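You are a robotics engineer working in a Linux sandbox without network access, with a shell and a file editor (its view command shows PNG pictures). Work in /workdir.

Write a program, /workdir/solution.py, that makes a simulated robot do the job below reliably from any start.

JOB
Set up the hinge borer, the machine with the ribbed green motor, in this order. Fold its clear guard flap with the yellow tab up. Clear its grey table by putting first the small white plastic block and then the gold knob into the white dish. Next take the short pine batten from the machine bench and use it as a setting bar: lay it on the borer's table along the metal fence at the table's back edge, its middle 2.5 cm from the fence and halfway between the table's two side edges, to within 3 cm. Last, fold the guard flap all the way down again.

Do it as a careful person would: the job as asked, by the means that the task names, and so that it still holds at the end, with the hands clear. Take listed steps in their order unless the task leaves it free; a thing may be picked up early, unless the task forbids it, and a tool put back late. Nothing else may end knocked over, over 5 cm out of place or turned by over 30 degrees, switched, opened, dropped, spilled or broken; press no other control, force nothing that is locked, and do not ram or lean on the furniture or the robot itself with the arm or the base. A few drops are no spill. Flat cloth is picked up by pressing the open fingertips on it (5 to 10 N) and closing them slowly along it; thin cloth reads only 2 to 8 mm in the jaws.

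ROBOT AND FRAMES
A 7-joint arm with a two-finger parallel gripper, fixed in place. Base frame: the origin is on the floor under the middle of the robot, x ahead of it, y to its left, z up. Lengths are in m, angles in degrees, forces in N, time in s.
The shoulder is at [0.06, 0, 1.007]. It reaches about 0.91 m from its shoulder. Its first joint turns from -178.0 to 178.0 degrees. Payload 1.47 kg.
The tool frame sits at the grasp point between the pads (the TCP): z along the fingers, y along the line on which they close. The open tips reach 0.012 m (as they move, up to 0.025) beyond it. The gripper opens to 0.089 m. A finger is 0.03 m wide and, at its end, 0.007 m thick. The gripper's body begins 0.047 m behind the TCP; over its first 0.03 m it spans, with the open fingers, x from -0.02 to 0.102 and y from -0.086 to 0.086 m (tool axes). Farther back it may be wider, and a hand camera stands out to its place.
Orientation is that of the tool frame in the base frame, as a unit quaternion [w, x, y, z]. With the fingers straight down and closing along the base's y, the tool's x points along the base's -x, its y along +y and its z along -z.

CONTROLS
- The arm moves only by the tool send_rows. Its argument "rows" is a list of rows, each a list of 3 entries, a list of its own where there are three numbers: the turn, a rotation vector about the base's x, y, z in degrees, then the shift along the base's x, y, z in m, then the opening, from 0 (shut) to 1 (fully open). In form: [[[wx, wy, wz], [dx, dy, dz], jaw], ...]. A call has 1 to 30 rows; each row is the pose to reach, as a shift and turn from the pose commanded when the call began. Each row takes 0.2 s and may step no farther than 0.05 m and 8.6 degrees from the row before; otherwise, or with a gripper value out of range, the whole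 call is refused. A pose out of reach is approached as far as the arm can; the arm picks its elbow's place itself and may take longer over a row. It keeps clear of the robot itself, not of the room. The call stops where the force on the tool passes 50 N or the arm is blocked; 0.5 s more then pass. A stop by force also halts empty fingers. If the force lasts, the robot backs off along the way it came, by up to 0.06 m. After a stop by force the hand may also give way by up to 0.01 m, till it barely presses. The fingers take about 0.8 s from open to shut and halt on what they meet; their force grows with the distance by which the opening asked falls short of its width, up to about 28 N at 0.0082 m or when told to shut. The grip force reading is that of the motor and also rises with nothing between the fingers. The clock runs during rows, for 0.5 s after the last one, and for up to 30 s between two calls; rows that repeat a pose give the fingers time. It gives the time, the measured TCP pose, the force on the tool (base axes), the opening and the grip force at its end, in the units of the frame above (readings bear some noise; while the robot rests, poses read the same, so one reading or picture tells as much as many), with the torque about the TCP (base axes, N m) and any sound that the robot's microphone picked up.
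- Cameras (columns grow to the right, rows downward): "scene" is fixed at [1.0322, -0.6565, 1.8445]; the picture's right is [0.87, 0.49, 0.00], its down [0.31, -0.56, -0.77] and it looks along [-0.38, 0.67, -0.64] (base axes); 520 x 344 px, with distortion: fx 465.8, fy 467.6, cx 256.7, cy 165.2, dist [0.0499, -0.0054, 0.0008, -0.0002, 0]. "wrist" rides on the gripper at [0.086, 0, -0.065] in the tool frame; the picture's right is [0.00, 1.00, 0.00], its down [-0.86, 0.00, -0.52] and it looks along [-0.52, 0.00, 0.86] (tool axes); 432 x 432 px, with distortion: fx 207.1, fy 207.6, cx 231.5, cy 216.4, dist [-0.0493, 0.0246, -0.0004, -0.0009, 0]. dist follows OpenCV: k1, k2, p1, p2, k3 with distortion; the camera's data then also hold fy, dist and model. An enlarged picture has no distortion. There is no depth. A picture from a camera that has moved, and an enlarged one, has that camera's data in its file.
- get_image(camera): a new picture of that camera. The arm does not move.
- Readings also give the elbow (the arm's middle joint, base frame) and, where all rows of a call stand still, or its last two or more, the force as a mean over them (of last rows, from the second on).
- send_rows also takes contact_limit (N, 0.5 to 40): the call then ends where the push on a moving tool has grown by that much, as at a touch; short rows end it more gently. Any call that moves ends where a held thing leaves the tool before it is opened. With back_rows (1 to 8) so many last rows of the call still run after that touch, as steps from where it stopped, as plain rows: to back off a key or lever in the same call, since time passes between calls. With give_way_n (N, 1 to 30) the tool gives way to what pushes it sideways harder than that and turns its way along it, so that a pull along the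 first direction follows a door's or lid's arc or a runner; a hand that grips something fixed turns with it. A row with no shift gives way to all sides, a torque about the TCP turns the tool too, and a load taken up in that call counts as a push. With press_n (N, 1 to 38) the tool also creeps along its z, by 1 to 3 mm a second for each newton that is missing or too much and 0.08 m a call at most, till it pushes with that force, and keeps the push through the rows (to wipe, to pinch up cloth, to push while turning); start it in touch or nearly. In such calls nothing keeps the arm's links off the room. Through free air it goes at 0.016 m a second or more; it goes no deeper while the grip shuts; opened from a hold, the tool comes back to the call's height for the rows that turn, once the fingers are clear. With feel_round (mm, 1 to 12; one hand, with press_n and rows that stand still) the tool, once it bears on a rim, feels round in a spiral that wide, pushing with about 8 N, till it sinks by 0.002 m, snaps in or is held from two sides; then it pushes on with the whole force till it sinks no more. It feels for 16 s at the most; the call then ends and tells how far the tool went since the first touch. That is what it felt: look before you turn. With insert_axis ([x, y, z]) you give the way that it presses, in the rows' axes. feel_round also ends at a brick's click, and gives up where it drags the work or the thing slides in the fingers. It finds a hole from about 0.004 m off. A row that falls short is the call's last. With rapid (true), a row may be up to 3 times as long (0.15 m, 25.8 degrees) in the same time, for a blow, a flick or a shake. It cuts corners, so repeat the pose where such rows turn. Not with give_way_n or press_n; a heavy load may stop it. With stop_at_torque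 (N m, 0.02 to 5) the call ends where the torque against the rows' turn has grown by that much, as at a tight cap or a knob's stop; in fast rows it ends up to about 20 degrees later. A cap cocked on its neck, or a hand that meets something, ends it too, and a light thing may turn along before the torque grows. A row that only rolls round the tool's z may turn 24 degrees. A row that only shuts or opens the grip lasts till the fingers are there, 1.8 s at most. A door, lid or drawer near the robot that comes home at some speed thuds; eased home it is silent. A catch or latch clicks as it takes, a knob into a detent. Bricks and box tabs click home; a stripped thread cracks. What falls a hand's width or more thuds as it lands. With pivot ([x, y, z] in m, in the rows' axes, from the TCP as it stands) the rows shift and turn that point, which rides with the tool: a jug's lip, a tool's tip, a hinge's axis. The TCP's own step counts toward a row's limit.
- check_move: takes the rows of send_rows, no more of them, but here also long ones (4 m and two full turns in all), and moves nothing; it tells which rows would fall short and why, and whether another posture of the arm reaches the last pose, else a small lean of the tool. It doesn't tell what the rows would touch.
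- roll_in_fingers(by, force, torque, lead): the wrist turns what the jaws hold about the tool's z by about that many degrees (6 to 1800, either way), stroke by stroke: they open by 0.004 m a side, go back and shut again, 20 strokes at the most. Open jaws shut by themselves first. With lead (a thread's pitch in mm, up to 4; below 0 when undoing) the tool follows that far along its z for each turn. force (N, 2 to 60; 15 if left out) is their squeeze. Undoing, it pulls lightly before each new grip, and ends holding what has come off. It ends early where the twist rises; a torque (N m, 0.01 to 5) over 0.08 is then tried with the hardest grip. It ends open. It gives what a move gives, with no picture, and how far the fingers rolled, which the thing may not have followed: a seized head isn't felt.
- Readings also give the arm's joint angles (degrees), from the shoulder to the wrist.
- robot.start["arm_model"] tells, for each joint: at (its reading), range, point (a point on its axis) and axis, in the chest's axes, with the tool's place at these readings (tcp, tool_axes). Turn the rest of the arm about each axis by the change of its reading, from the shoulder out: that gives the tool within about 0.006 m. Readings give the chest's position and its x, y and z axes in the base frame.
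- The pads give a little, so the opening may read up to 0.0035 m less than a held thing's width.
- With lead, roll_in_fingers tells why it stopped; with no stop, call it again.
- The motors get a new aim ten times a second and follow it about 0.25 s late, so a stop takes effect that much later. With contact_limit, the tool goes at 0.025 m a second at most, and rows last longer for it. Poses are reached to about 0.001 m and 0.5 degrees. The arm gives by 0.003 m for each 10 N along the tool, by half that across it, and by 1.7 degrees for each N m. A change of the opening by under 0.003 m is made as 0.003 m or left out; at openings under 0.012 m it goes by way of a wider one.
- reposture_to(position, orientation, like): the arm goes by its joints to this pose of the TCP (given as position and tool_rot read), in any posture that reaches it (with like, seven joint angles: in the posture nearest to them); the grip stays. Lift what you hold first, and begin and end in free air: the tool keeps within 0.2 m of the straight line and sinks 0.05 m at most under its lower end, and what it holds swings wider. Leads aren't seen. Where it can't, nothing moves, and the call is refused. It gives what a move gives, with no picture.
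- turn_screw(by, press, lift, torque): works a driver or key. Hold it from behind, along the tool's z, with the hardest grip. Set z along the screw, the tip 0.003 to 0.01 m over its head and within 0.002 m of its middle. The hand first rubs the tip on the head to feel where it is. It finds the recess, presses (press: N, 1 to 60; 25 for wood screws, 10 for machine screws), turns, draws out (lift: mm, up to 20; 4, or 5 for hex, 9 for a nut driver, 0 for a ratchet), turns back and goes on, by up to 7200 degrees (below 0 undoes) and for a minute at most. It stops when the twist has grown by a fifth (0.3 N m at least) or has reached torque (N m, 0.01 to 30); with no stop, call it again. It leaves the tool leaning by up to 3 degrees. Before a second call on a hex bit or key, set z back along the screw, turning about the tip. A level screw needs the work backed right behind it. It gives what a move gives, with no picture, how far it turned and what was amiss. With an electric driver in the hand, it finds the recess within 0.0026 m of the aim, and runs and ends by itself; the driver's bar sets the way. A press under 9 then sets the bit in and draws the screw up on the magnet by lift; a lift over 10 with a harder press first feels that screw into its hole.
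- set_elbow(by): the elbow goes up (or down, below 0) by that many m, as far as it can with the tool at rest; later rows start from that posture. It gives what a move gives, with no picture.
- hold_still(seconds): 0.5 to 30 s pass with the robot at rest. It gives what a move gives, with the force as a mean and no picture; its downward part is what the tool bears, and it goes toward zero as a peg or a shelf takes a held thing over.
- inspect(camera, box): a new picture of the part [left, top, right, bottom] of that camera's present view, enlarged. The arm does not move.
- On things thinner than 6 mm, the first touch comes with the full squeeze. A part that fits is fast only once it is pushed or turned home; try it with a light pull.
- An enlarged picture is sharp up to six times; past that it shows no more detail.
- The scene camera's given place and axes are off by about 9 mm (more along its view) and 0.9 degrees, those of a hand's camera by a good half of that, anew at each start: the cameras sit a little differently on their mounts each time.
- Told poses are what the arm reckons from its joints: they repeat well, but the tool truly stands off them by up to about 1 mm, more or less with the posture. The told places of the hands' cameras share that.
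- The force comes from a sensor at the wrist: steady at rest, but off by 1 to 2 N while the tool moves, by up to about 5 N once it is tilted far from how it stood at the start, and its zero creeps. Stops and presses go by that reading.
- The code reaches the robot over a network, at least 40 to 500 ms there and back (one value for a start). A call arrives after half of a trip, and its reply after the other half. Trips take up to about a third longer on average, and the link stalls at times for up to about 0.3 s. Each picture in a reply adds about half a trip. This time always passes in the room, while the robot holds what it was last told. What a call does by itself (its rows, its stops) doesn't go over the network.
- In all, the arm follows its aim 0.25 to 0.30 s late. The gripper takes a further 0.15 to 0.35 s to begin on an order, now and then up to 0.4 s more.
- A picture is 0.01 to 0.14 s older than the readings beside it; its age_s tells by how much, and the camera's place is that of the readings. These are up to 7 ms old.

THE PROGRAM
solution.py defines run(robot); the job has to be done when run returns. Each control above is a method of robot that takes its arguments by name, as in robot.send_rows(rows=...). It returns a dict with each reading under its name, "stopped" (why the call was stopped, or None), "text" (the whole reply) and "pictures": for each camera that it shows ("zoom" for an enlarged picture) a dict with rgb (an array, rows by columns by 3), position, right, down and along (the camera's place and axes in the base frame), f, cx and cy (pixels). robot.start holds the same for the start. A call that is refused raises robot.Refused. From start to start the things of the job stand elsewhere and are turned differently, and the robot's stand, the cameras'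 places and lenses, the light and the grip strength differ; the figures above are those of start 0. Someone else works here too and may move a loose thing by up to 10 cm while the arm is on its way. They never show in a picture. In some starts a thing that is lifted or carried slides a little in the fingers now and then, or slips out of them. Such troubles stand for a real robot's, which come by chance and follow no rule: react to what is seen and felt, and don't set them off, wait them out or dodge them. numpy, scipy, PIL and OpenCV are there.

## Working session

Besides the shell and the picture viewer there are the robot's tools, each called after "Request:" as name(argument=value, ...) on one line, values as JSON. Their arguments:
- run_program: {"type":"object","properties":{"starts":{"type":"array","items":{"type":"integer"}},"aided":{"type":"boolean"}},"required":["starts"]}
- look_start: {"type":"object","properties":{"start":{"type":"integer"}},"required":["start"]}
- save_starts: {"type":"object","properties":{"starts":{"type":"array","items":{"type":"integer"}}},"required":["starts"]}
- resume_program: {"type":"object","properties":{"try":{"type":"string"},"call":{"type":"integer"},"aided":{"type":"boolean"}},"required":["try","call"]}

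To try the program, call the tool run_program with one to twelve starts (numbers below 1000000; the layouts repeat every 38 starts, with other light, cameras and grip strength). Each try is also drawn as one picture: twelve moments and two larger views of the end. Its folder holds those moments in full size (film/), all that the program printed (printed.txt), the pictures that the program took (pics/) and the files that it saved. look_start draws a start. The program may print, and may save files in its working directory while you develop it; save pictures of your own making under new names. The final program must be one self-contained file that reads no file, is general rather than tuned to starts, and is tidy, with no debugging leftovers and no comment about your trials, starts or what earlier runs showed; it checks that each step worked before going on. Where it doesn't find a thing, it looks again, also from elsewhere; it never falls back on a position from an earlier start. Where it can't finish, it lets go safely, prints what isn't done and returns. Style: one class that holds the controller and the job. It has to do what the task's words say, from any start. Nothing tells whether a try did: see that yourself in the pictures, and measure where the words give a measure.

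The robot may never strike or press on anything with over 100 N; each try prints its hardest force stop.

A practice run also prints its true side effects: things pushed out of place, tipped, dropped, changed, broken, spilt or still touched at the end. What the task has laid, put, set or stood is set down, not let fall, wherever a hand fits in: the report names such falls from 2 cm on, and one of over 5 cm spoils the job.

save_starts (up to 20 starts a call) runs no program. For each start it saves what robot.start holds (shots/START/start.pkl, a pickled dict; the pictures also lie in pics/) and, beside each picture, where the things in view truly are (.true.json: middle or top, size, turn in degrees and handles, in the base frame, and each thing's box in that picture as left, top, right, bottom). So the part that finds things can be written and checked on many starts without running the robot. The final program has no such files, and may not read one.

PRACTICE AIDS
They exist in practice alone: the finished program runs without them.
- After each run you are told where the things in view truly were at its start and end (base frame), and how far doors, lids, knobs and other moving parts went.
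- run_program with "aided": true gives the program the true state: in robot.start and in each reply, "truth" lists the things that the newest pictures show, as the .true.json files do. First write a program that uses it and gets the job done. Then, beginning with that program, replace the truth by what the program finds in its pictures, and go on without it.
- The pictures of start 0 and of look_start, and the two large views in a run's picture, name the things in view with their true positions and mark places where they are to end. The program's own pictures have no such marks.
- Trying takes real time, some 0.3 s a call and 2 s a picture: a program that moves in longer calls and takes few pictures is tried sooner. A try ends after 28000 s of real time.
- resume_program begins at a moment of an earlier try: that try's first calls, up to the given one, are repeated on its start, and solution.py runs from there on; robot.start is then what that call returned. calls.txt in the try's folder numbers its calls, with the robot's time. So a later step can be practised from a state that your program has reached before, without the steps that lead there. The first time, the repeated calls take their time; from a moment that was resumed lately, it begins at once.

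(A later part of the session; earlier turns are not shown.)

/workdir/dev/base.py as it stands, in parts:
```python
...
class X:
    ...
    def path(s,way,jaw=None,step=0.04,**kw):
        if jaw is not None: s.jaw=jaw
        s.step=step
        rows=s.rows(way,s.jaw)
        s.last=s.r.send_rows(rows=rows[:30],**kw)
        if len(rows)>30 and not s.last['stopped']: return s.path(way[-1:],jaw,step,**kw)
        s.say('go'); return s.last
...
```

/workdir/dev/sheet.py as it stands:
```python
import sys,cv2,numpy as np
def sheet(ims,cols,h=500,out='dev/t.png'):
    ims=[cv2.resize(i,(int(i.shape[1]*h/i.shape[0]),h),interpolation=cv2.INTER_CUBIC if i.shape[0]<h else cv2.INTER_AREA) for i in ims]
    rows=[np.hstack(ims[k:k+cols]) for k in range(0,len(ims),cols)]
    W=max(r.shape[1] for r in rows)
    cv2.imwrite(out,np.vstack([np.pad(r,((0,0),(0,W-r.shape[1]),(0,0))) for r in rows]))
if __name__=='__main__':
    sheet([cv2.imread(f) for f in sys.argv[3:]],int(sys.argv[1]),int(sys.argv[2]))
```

```bash
cd /workdir && cut -c1-210 runs/010_start14/printed.txt | head -95
```

```text
1 send t2 [-0.3098 -0.0579  1.2849] z [ 0.  0. -1.] F [ 0.  -0.1  0. ] op 0.072 0.0 q [44, -10, 1, 72, 0, 117, -136]    
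2 repo t5 [-0.1727 -0.1257  1.2002] z [ 0.36 -0.44 -0.82] F [-0.2 -0.3  0.1] op 0.072 0.1 q [40, -11, 4, 97, -34, 95, -56] 3.9   
3 repo t7 [-0.0985 -0.1336  1.1407] z [ 0.73 -0.54 -0.41] F [ 0.  -0.9 -0.1] op 0.072 0.0 q [39, -12, 5, 122, -69, 73, 24] 5.4   
4 repo t9 [-0.1283 -0.0796  1.0035] z [ 0.95 -0.14 -0.28] F [ 0.2 -0.3 -0.3] op 0.072 0.0 q [41, -14, 3, 147, -104, 52, 105] 3.1   
5 repo t11 [-0.0522  0.      1.0633] z [ 0.99 -0.01 -0.14] F [-0.1 -0.6 -0.5] op 0.072 0.0 q [41, -1, 2, 129, -116, 49, 135] 1.2   
6 send t13 [-0.018  -0.0003  1.0581] z [ 0.99  0.01 -0.14] F [ 0.  -0.5 -0.2] op 0.072 0.0 q [39, 4, 0, 124, -120, 46, 136]  {'contact_limit': 6}  
7 send t15 [-0.0185  0.0009  1.0582] z [ 0.99  0.01 -0.14] F [-1.1  0.2 -0.3] op 0.05 22.0 q [39, 4, 0, 124, -120, 46, 136]    
8 send t19 [-0.0509  0.0006  1.1427] z [ 0.7   0.   -0.72] F [-10.6  -0.8  -3.1] op 0.05 21.8 q [40, -3, -3, 108, -38, 45, 58]    
9 send t21 [-0.051   0.0006  1.1427] z [ 0.7   0.   -0.72] F [ 0.1 -0.3 -0.5] op 0.0716 0.0 q [40, -3, -3, 108, -38, 45, 58]    
10 send t22 [-0.0713 -0.001   1.1691] z [ 0.71 -0.01 -0.7 ] F [ 0.2 -0.3 -0.8] op 0.0716 0.2 q [41, -7, -1, 108, -38, 48, 58]    
GUARD 100.0
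FIND block [ 0.046 -0.105  0.95 ] -31 tilt 0
TAKE block h59/p24/r180 (0.02, 0.044)
15 send t25 [-0.0709 -0.0009  1.1696] z [ 0.71 -0.01 -0.7 ] F [ 0.1 -0.1 -0.6] op 0.0436 0.0 q [41, -7, -1, 108, -38, 48, 58]    
16 repo t27 [-0.0264 -0.2147  1.2308] z [ 0.57 -0.24 -0.79] F [ 0.1 -0.2 -0.4] op 0.0436 0.2 q [28, -8, -9, 96, -29, 65, 88] 1.4   
17 repo t28 [-0.0844 -0.2303  1.0207] z [ 0.07  0.02 -1.  ] F [0.3 0.  0. ] op 0.0436 0.0 q [4, -3, 4, 113, 1, 67, 93] 2.7   
18 repo t30 [ 0.0396 -0.1197  1.0438] z [ 0.21  0.35 -0.91] F [ 0.3  0.4 -0.7] op 0.0436 0.1 q [14, 16, -3, 91, 22, 59, 123] 0.2   
20 send t31 [ 0.0392 -0.1194  1.0032] z [ 0.21  0.35 -0.91] F [ 0.4  0.  -0.3] op 0.0436 0.1 q [14, 17, -3, 96, 23, 53, 121]    
22 send t34 [ 0.0474 -0.1074  0.973 ] z [ 0.2   0.35 -0.91] F [ 0.2  0.1 -0.3] op 0.0436 0.0 q [15, 20, -2, 96, 24, 50, 120]  {'contact_limit': 5}  
23 send t35 [ 0.0474 -0.1081  0.9723] z [ 0.21  0.35 -0.91] F [ 0.4  0.2 -0.2] op 0.02 21.4 q [14, 20, -2, 96, 24, 50, 120]    
TOOK True
24 send t38 [ 0.0392 -0.1191  1.0444] z [ 0.21  0.34 -0.92] F [ 0.4  0.3 -0.4] op 0.02 22.2 q [14, 16, -3, 91, 21, 59, 124]    
25 send t43 [-0.1029 -0.4588  0.9682] z [ 0.36  0.19 -0.91] F [ 0.1 -0.1 -0.5] op 0.02 21.8 q [-4, -8, -21, 130, 24, 44, 112]    
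27 send t45 [-0.1033 -0.4583  0.9279] z [ 0.36  0.18 -0.91] F [ 0.4 -0.2 -0.4] op 0.02 21.7 q [-4, -4, -21, 134, 28, 38, 108]    
28 send t47 [-0.103  -0.4583  0.9201] z [ 0.36  0.19 -0.91] F [0.2 0.  0.1] op 0.02 22.5 q [-4, -3, -21, 134, 30, 38, 106]  {'contact_limit': 3} stopped in row 5: the force on the tool changed by as much a 
29 send t48 [-0.103  -0.4583  0.9201] z [ 0.36  0.19 -0.91] F [ 0.4 -0.2 -0.2] op 0.032 0.2 q [-4, -3, -21, 134, 30, 38, 106]    
30 send t50 [-0.1034 -0.458   0.9901] z [ 0.36  0.18 -0.91] F [ 0.2 -0.1 -0.6] op 0.032 0.1 q [-5, -9, -20, 128, 21, 47, 115]    
FIND block [-0.101 -0.457  0.898] -62 tilt 0
FIND knob [0.084 0.012 0.952] 173 tilt 0
35 send t56 [-0.1034 -0.4582  0.9899] z [ 0.36  0.19 -0.91] F [ 0.2 -0.2 -0.6] op 0.0 17.7 q [-5, -9, -20, 128, 21, 47, 115]    
36 repo t58 [-0.2137 -0.5956  1.0248] z [ 0.2  -0.24 -0.95] F [ 0.2 -0.6  0.1] op 0.0 17.2 q [-25, -18, -13, 131, -10, 49, 100] 0.9   
37 repo t60 [-0.3534 -0.7003  1.0962] z [-0.09 -0.65 -0.75] F [ 0.2 -0.3  0.4] op 0.0 18.2 q [-44, -28, -7, 134, -43, 51, 87] 0.2   
38 repo t62 [-0.144  -0.5328  1.0587] z [ 0.15 -0.79 -0.59] F [-0.2 -1.   0.5] op 0.0 17.6 q [-44, -19, 29, 134, -54, 50, 106] 1.4   
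39 repo t63 [-0.0626 -0.2585  0.9817] z [ 0.55 -0.63 -0.55] F [ 0.1 -0.7  0. ] op 0.0 17.5 q [-45, -9, 66, 133, -65, 50, 124] 2.0   
40 repo t65 [-0.0584  0.0135  1.0401] z [ 0.91 -0.16 -0.39] F [ 0.1 -0.5 -0.1] op 0.0 18.1 q [-26, 12, 77, 121, -94, 60, 141] 2.2   
41 repo t66 [-0.0235 -0.0253  1.003 ] z [ 0.91 -0.   -0.42] F [-0.2 -0.2 -0.4] op 0.0 18.1 q [-46, 39, 92, 128, -119, 64, 149] 1.3   
43 send t68 [ 0.0365 -0.0247  0.9826] z [ 0.91 -0.   -0.42] F [-0.2 -0.8 -0.2] op 0.0 17.7 q [-36, 45, 81, 118, -125, 61, 147]    
44 send t70 [ 0.0689 -0.0249  0.9681] z [ 0.9   0.   -0.43] F [-0.2 -0.6 -0.5] op 0.0 17.9 q [-32, 49, 76, 112, -127, 59, 145]  {'contact_limit': 5}  
45 send t76 [0.068  0.0939 0.9688] z [ 0.91  0.   -0.42] F [-0.1 -0.4  0.3] op 0.0 17.6 q [-9, 56, 70, 96, -126, 68, 142]  {'contact_limit': 8}  
46 send t79 [0.0289 0.142  0.9908] z [ 0.9  -0.   -0.43] F [-0.1 -0.3 -0.1] op 0.0 18.2 q [-2, 55, 73, 93, -122, 75, 141]    
FIND knob [0.079 0.118 0.952] -176 tilt 0
TAKE knob h0/p66/r0 (0.026, 0.05)
49 send t81 [0.0289 0.1419 0.991 ] z [ 0.9   0.   -0.43] F [-0.1 -0.4 -0.2] op 0.0496 0.1 q [-2, 55, 73, 93, -122, 75, 141]    
50 repo t83 [-0.0148  0.1179  1.0009] z [ 0.91 -0.   -0.4 ] F [ 0.3 -0.6 -0.3] op 0.0496 0.0 q [-6, 42, 70, 105, -115, 72, 109] 2.5   
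52 send t85 [0.0304 0.1184 0.9796] z [ 0.91  0.   -0.41] F [-0.4 -0.4 -0.5] op 0.0496 0.1 q [-3, 47, 65, 98, -119, 68, 107]    
54 send t87 [0.064  0.118  0.9663] z [ 0.91  0.   -0.41] F [ 0.3 -0.1 -0.3] op 0.0496 0.0 q [-1, 52, 62, 92, -121, 65, 105]  {'contact_limit': 5}  
55 send t89 [0.0638 0.118  0.9664] z [ 0.91  0.   -0.41] F [-0.2 -0.5 -0.3] op 0.026 22.1 q [-2, 52, 63, 92, -122, 66, 105]    
TOOK True
56 send t92 [-0.0155  0.1174  1.    ] z [ 0.91 -0.01 -0.4 ] F [ 0.  -0.6 -0.9] op 0.026 22.1 q [-6, 42, 70, 105, -115, 72, 109]    
57 send t99 [-0.1308 -0.3819  1.0066] z [ 0.62 -0.67 -0.41] F [-0.4 -0.9 -0.3] op 0.026 21.8 q [-101, 56, 123, 156, -110, 95, 113]    
58 send t101 [-0.133  -0.421   0.9705] z [ 0.57 -0.71 -0.41] F [-0.4 -1.2  0. ] op 0.026 22.0 q [-103, 55, 116, 157, -116, 94, 117]    
60 send t102 [-0.1326 -0.4219  0.9299] z [ 0.57 -0.71 -0.4 ] F [-0.3 -0.8 -0.2] op 0.026 22.5 q [-100, 52, 107, 158, -120, 93, 123]    
61 send t105 [-0.1317 -0.4219  0.9166] z [ 0.57 -0.71 -0.4 ] F [ 1.2 -1.8  1.6] op 0.026 21.8 q [-98, 51, 104, 158, -122, 92, 125]  {'contact_limit': 3} stopped in row 9: the force on the tool changed by as muc
62 send t106 [-0.1327 -0.4216  0.9165] z [ 0.57 -0.71 -0.4 ] F [-0.2 -1.1  0.4] op 0.038 0.1 q [-98, 51, 104, 158, -122, 92, 126]    
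63 send t108 [-0.1321 -0.4217  0.9866] z [ 0.57 -0.71 -0.4 ] F [-0.3 -1.   0.2] op 0.038 0.1 q [-104, 56, 118, 156, -114, 94, 115]    
FIND knob [-0.125 -0.435  0.9  ] 136 tilt 0
FIND batten [ 0.065 -0.346  0.894] -180 tilt 0
TAKE batten h0/p15/r0 (0.034, 0.048)
68 send t113 [-0.132  -0.4216  0.9863] z [ 0.57 -0.71 -0.4 ] F [-0.2 -1.   0.1] op 0.048 0.1 q [-104, 56, 118, 156, -114, 94, 115]    
69 repo t114 [-0.036  -0.3778  1.0194] z [ 0.54 -0.56 -0.63] F [-0.3 -1.1  0. ] op 0.048 0.0 q [-86, 52, 110, 131, -100, 86, 81] 0.5   
70 repo t116 [ 0.0492 -0.3062  1.0804] z [ 0.56 -0.33 -0.76] F [-0.2 -0.5 -0.3] op 0.048 0.1 q [-67, 48, 103, 106, -87, 79, 48] 0.3   
71 repo t117 [ 0.0536 -0.3461  0.9925] z [ 0.26  0.   -0.97] F [ 0.  -0.3 -0.2] op 0.048 0.0 q [-64, 47, 84, 94, -53, 69, 26] 3.3   
73 send t119 [ 0.0536 -0.346   0.9528] z [ 0.26 -0.   -0.97] F [ 0.2 -0.2  0.1] op 0.048 0.1 q [-64, 48, 80, 98, -56, 64, 28]    
75 send t121 [ 0.0626 -0.346   0.9192] z [ 0.26 -0.   -0.97] F [ 0.  -0.1  0. ] op 0.048 0.0 q [-61, 51, 77, 98, -59, 62, 29]  {'contact_limit': 5}  
76 send t123 [ 0.0625 -0.3461  0.9192] z [ 0.26  0.   -0.97] F [ 0.7 -0.2 -0.1] op 0.034 21.6 q [-61, 51, 77, 98, -59, 62, 29]    
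TOOK True
77 send t126 [ 0.0625 -0.3459  0.9961] z [ 0.26  0.   -0.97] F [ 0.2 -0.5 -1.5] op 0.034 21.6 q [-61, 47, 82, 91, -53, 70, 26]    
78 send t132 [-0.1149  0.0023  0.9847] z [ 0.   -0.26 -0.97] F [ 0.2 -0.4 -1.3] op 0.034 21.8 q [-98, -30, 124, 87, 11, 82, 116]    
79 send t134 [-0.1142  0.0025  0.9784] z [ 0.   -0.26 -0.97] F [-0.3 -0.2  0.3] op 0.034 22.3 q [-98, -30, 124, 88, 12, 81, 116]  {'contact_limit': 7} stopped in row 6: the force on the tool changed by as much 
80 send t135 [-0.1142  0.0025  0.9784] z [ 0.   -0.26 -0.97] F [-0.2 -0.2  0.1] op 0.0456 0.1 q [-98, -30, 124, 88, 12, 81, 116]    
81 send t138 [-0.1753  0.0112  1.0318] z [ 0.   -0.26 -0.97] F [ 0.  -0.6  0.1] op 0.0456 0.1 q [-85, -20, 119, 92, 5, 87, 124]    
FIND batten [-0.114 -0.001  0.954] 90 tilt 0
84 send t140 [-0.1746  0.0111  1.032 ] z [-0.   -0.26 -0.97] F [ 0.  -0.1  0.1] op 0.0 17.6 q [-85, -20, 119, 91, 5, 87, 123]    
85 repo t142 [-0.1573 -0.0292  1.0701] z [ 0.43 -0.42 -0.8 ] F [ 0.2 -0.5  0.2] op 0.0 17.8 q [-43, -22, 83, 108, -16, 71, 83] 1.1   
86 repo t144 [-0.1587 -0.0364  1.0917] z [ 0.71 -0.31 -0.63] F [-0.4 -0.6 -0.3] op 0.0 17.8 q [0, -20, 46, 125, -40, 56, 45] 0.7   
87 repo t146 [-0.2004 -0.0011  1.0269] z [ 0.79  0.   -0.62] F [ 0.2 -0.4 -0.3] op 0.0 17.6 q [42, -21, 10, 142, -63, 40, 6] 1.1   
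89 send t147 [-0.2008 -0.0005  0.9861] z [ 0.79  0.   -0.62] F [-0.1 -0.5 -0.2] op 0.0 17.9 q [40, -17, 11, 144, -70, 38, 15]    
90 send t150 [-0.1726 -0.0018  0.9647] z [ 0.79 -0.   -0.62] F [ 0.  -0.3 -0.1] op 0.0 18.4 q [37, -11, 10, 142, -78, 35, 20]  {'contact_limit': 5}  
91 send t156 [-0.0352 -0.0011  0.965 ] z [ 0.8  -0.01 -0.6 ] F [-0.2 -0.4 -0.3] op 0.0 17.7 q [30, 8, 4, 122, -86, 28, 17]  {'contact_limit': 9}  
92 send t160 [ 0.0334 -0.0011  0.9647] z [ 0.81  0.   -0.59] F [ 0.  -0.9 -0.6] op 0.0 17.9 q [27, 18, 2, 110, -86, 24, 13]  {'contact_limit': 9}  
93 send t162 [-0.0177  0.06    0.987 ] z [ 0.81 -0.   -0.59] F [-0.3 -0.4 -0.8] op 0.0 18.1 q [33, 15, 8, 110, -79, 34, 11]    
FIND batten [0.073 0.    0.954] 90 tilt 0
96 send t165 [-0.0183  0.0592  0.9872] z [ 0.81 -0.   -0.59] F [ 0.4 -0.4  0.8] op 0.0716 0.0 q [33, 15, 8, 111, -79, 34, 11]    
97 repo t167 [-0.1114  0.2163  1.0674] z [ 0.69  0.24 -0.69] F [ 0.  -0.3 -0.5] op 0.0716 0.1 q [45, 16, 11, 97, -50, 37, -14] 0.7   
98 repo t170 [-0.0713 -0.0012  1.1681] z [ 0.71 -0.   -0.71] F [ 0.  -0.4 -0.4] op 0.0716 0.1 q [37, -7, 2, 108, -37, 48, 57] 2.9   
99 send t172 [-0.048   0.002   1.1443] z [ 0.71  0.   -0.71] F [ 0.  -0.5 -0.4] op 0.0716 0.3 q [36, -3, 2, 108, -38, 44, 58]  {'contact_limit': 6}  
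100 send t174 [-0.0472  0.0007  1.144 ] z [ 0.71 -0.   -0.71] F [ 0.3 -1.7 -0.2] op 0.05 22.3 q [36, -3, 2, 108, -38, 44, 58]    
101 send t178 [-0.0175  0.0007  1.0641] z [ 0.99  0.01 -0.13] F [-2.2 -3.4  7.2] op 0.05 21.5 q [33, 4, 6, 124, -121, 46, 137]    
102 send t181 [-0.0174  0.0007  1.064 ] z [ 0.99  0.01 -0.13] F [-0.4 -0.7 -0.2] op 0.0716 0.1 q [33, 4, 6, 124, -121, 46, 137]    
103 send t182 [-0.0519  0.0004  1.0626] z [ 0.99  0.   -0.14] F [-0.1 -0.6 -0.3] op 0.0716 0.0 q [34, -1, 8, 129, -117, 49, 135]    
GUARD 2.2
DONE
```

View /workdir/runs/010_start14/film.png

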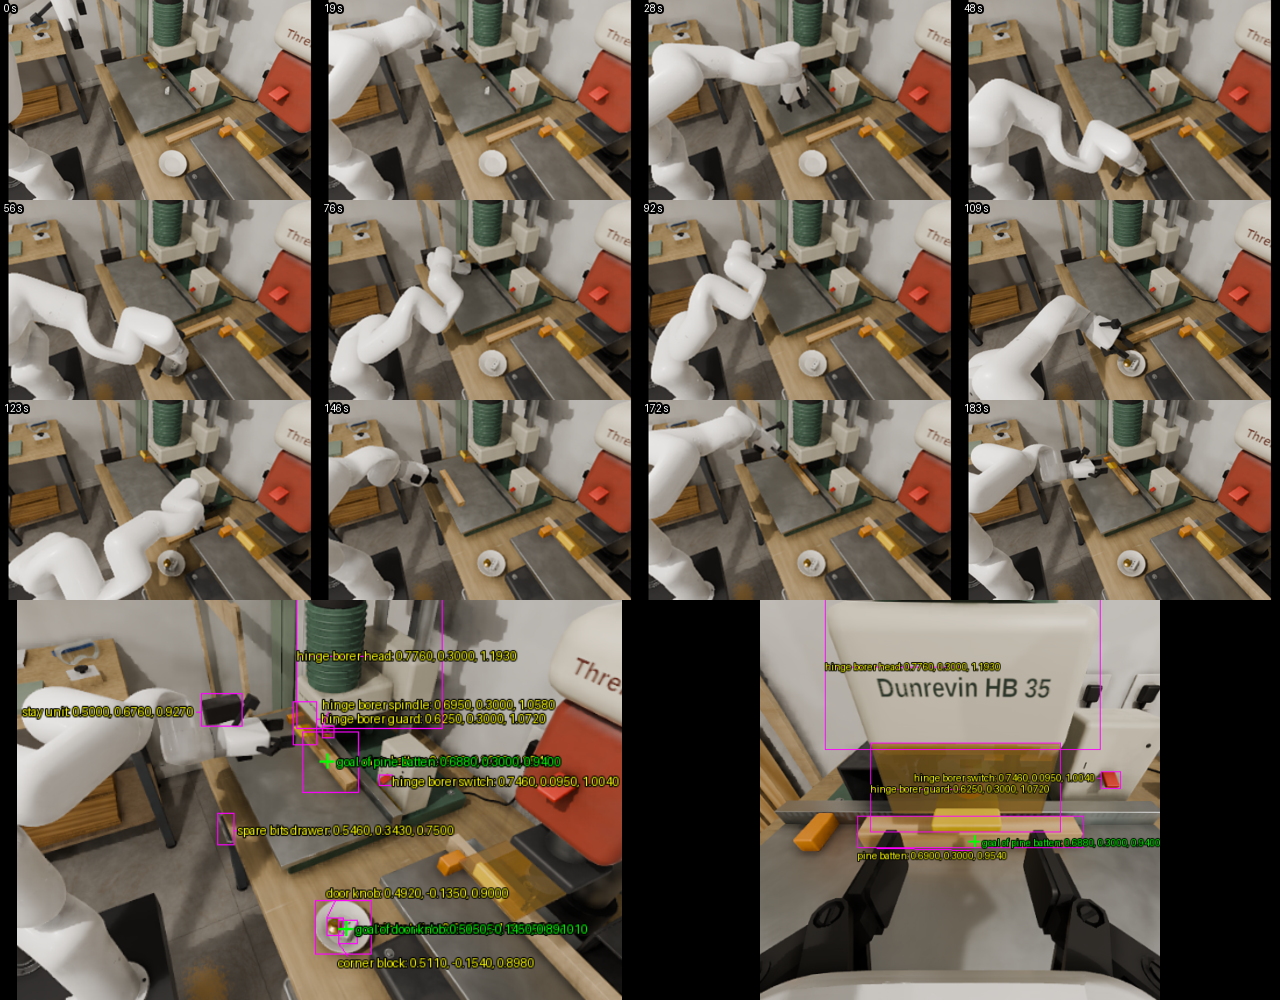

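```bash
cd /workdir && export OMP_NUM_THREADS=1 OPENBLAS_NUM_THREADS=1 && cat > dev/show.py <<'EOF'
import sys;sys.path.insert(0,'dev')
import pickle,cv2,numpy as np
from sheet import sheet
L=pickle.load(open(sys.argv[1]+'/log.pkl','rb'));ims=[]
sel=[int(a) for a in sys.argv[2:]]
for P in L:
    if P['cam']=='wrist' and (not sel or P['n'] in sel):
        im=P['rgb'][:,:,::-1].copy();cv2.putText(im,str(P['n']),(5,25),0,.8,(0,0,255),2);ims.append(im)
sheet(ims[:20],5 if len(ims)>12 else 4 if len(ims)>6 else 3,380 if len(ims)>12 else 432 if len(ims)>6 else 600)
EOF
python3 dev/show.py runs/010_start14
```

```text
(no output)
```

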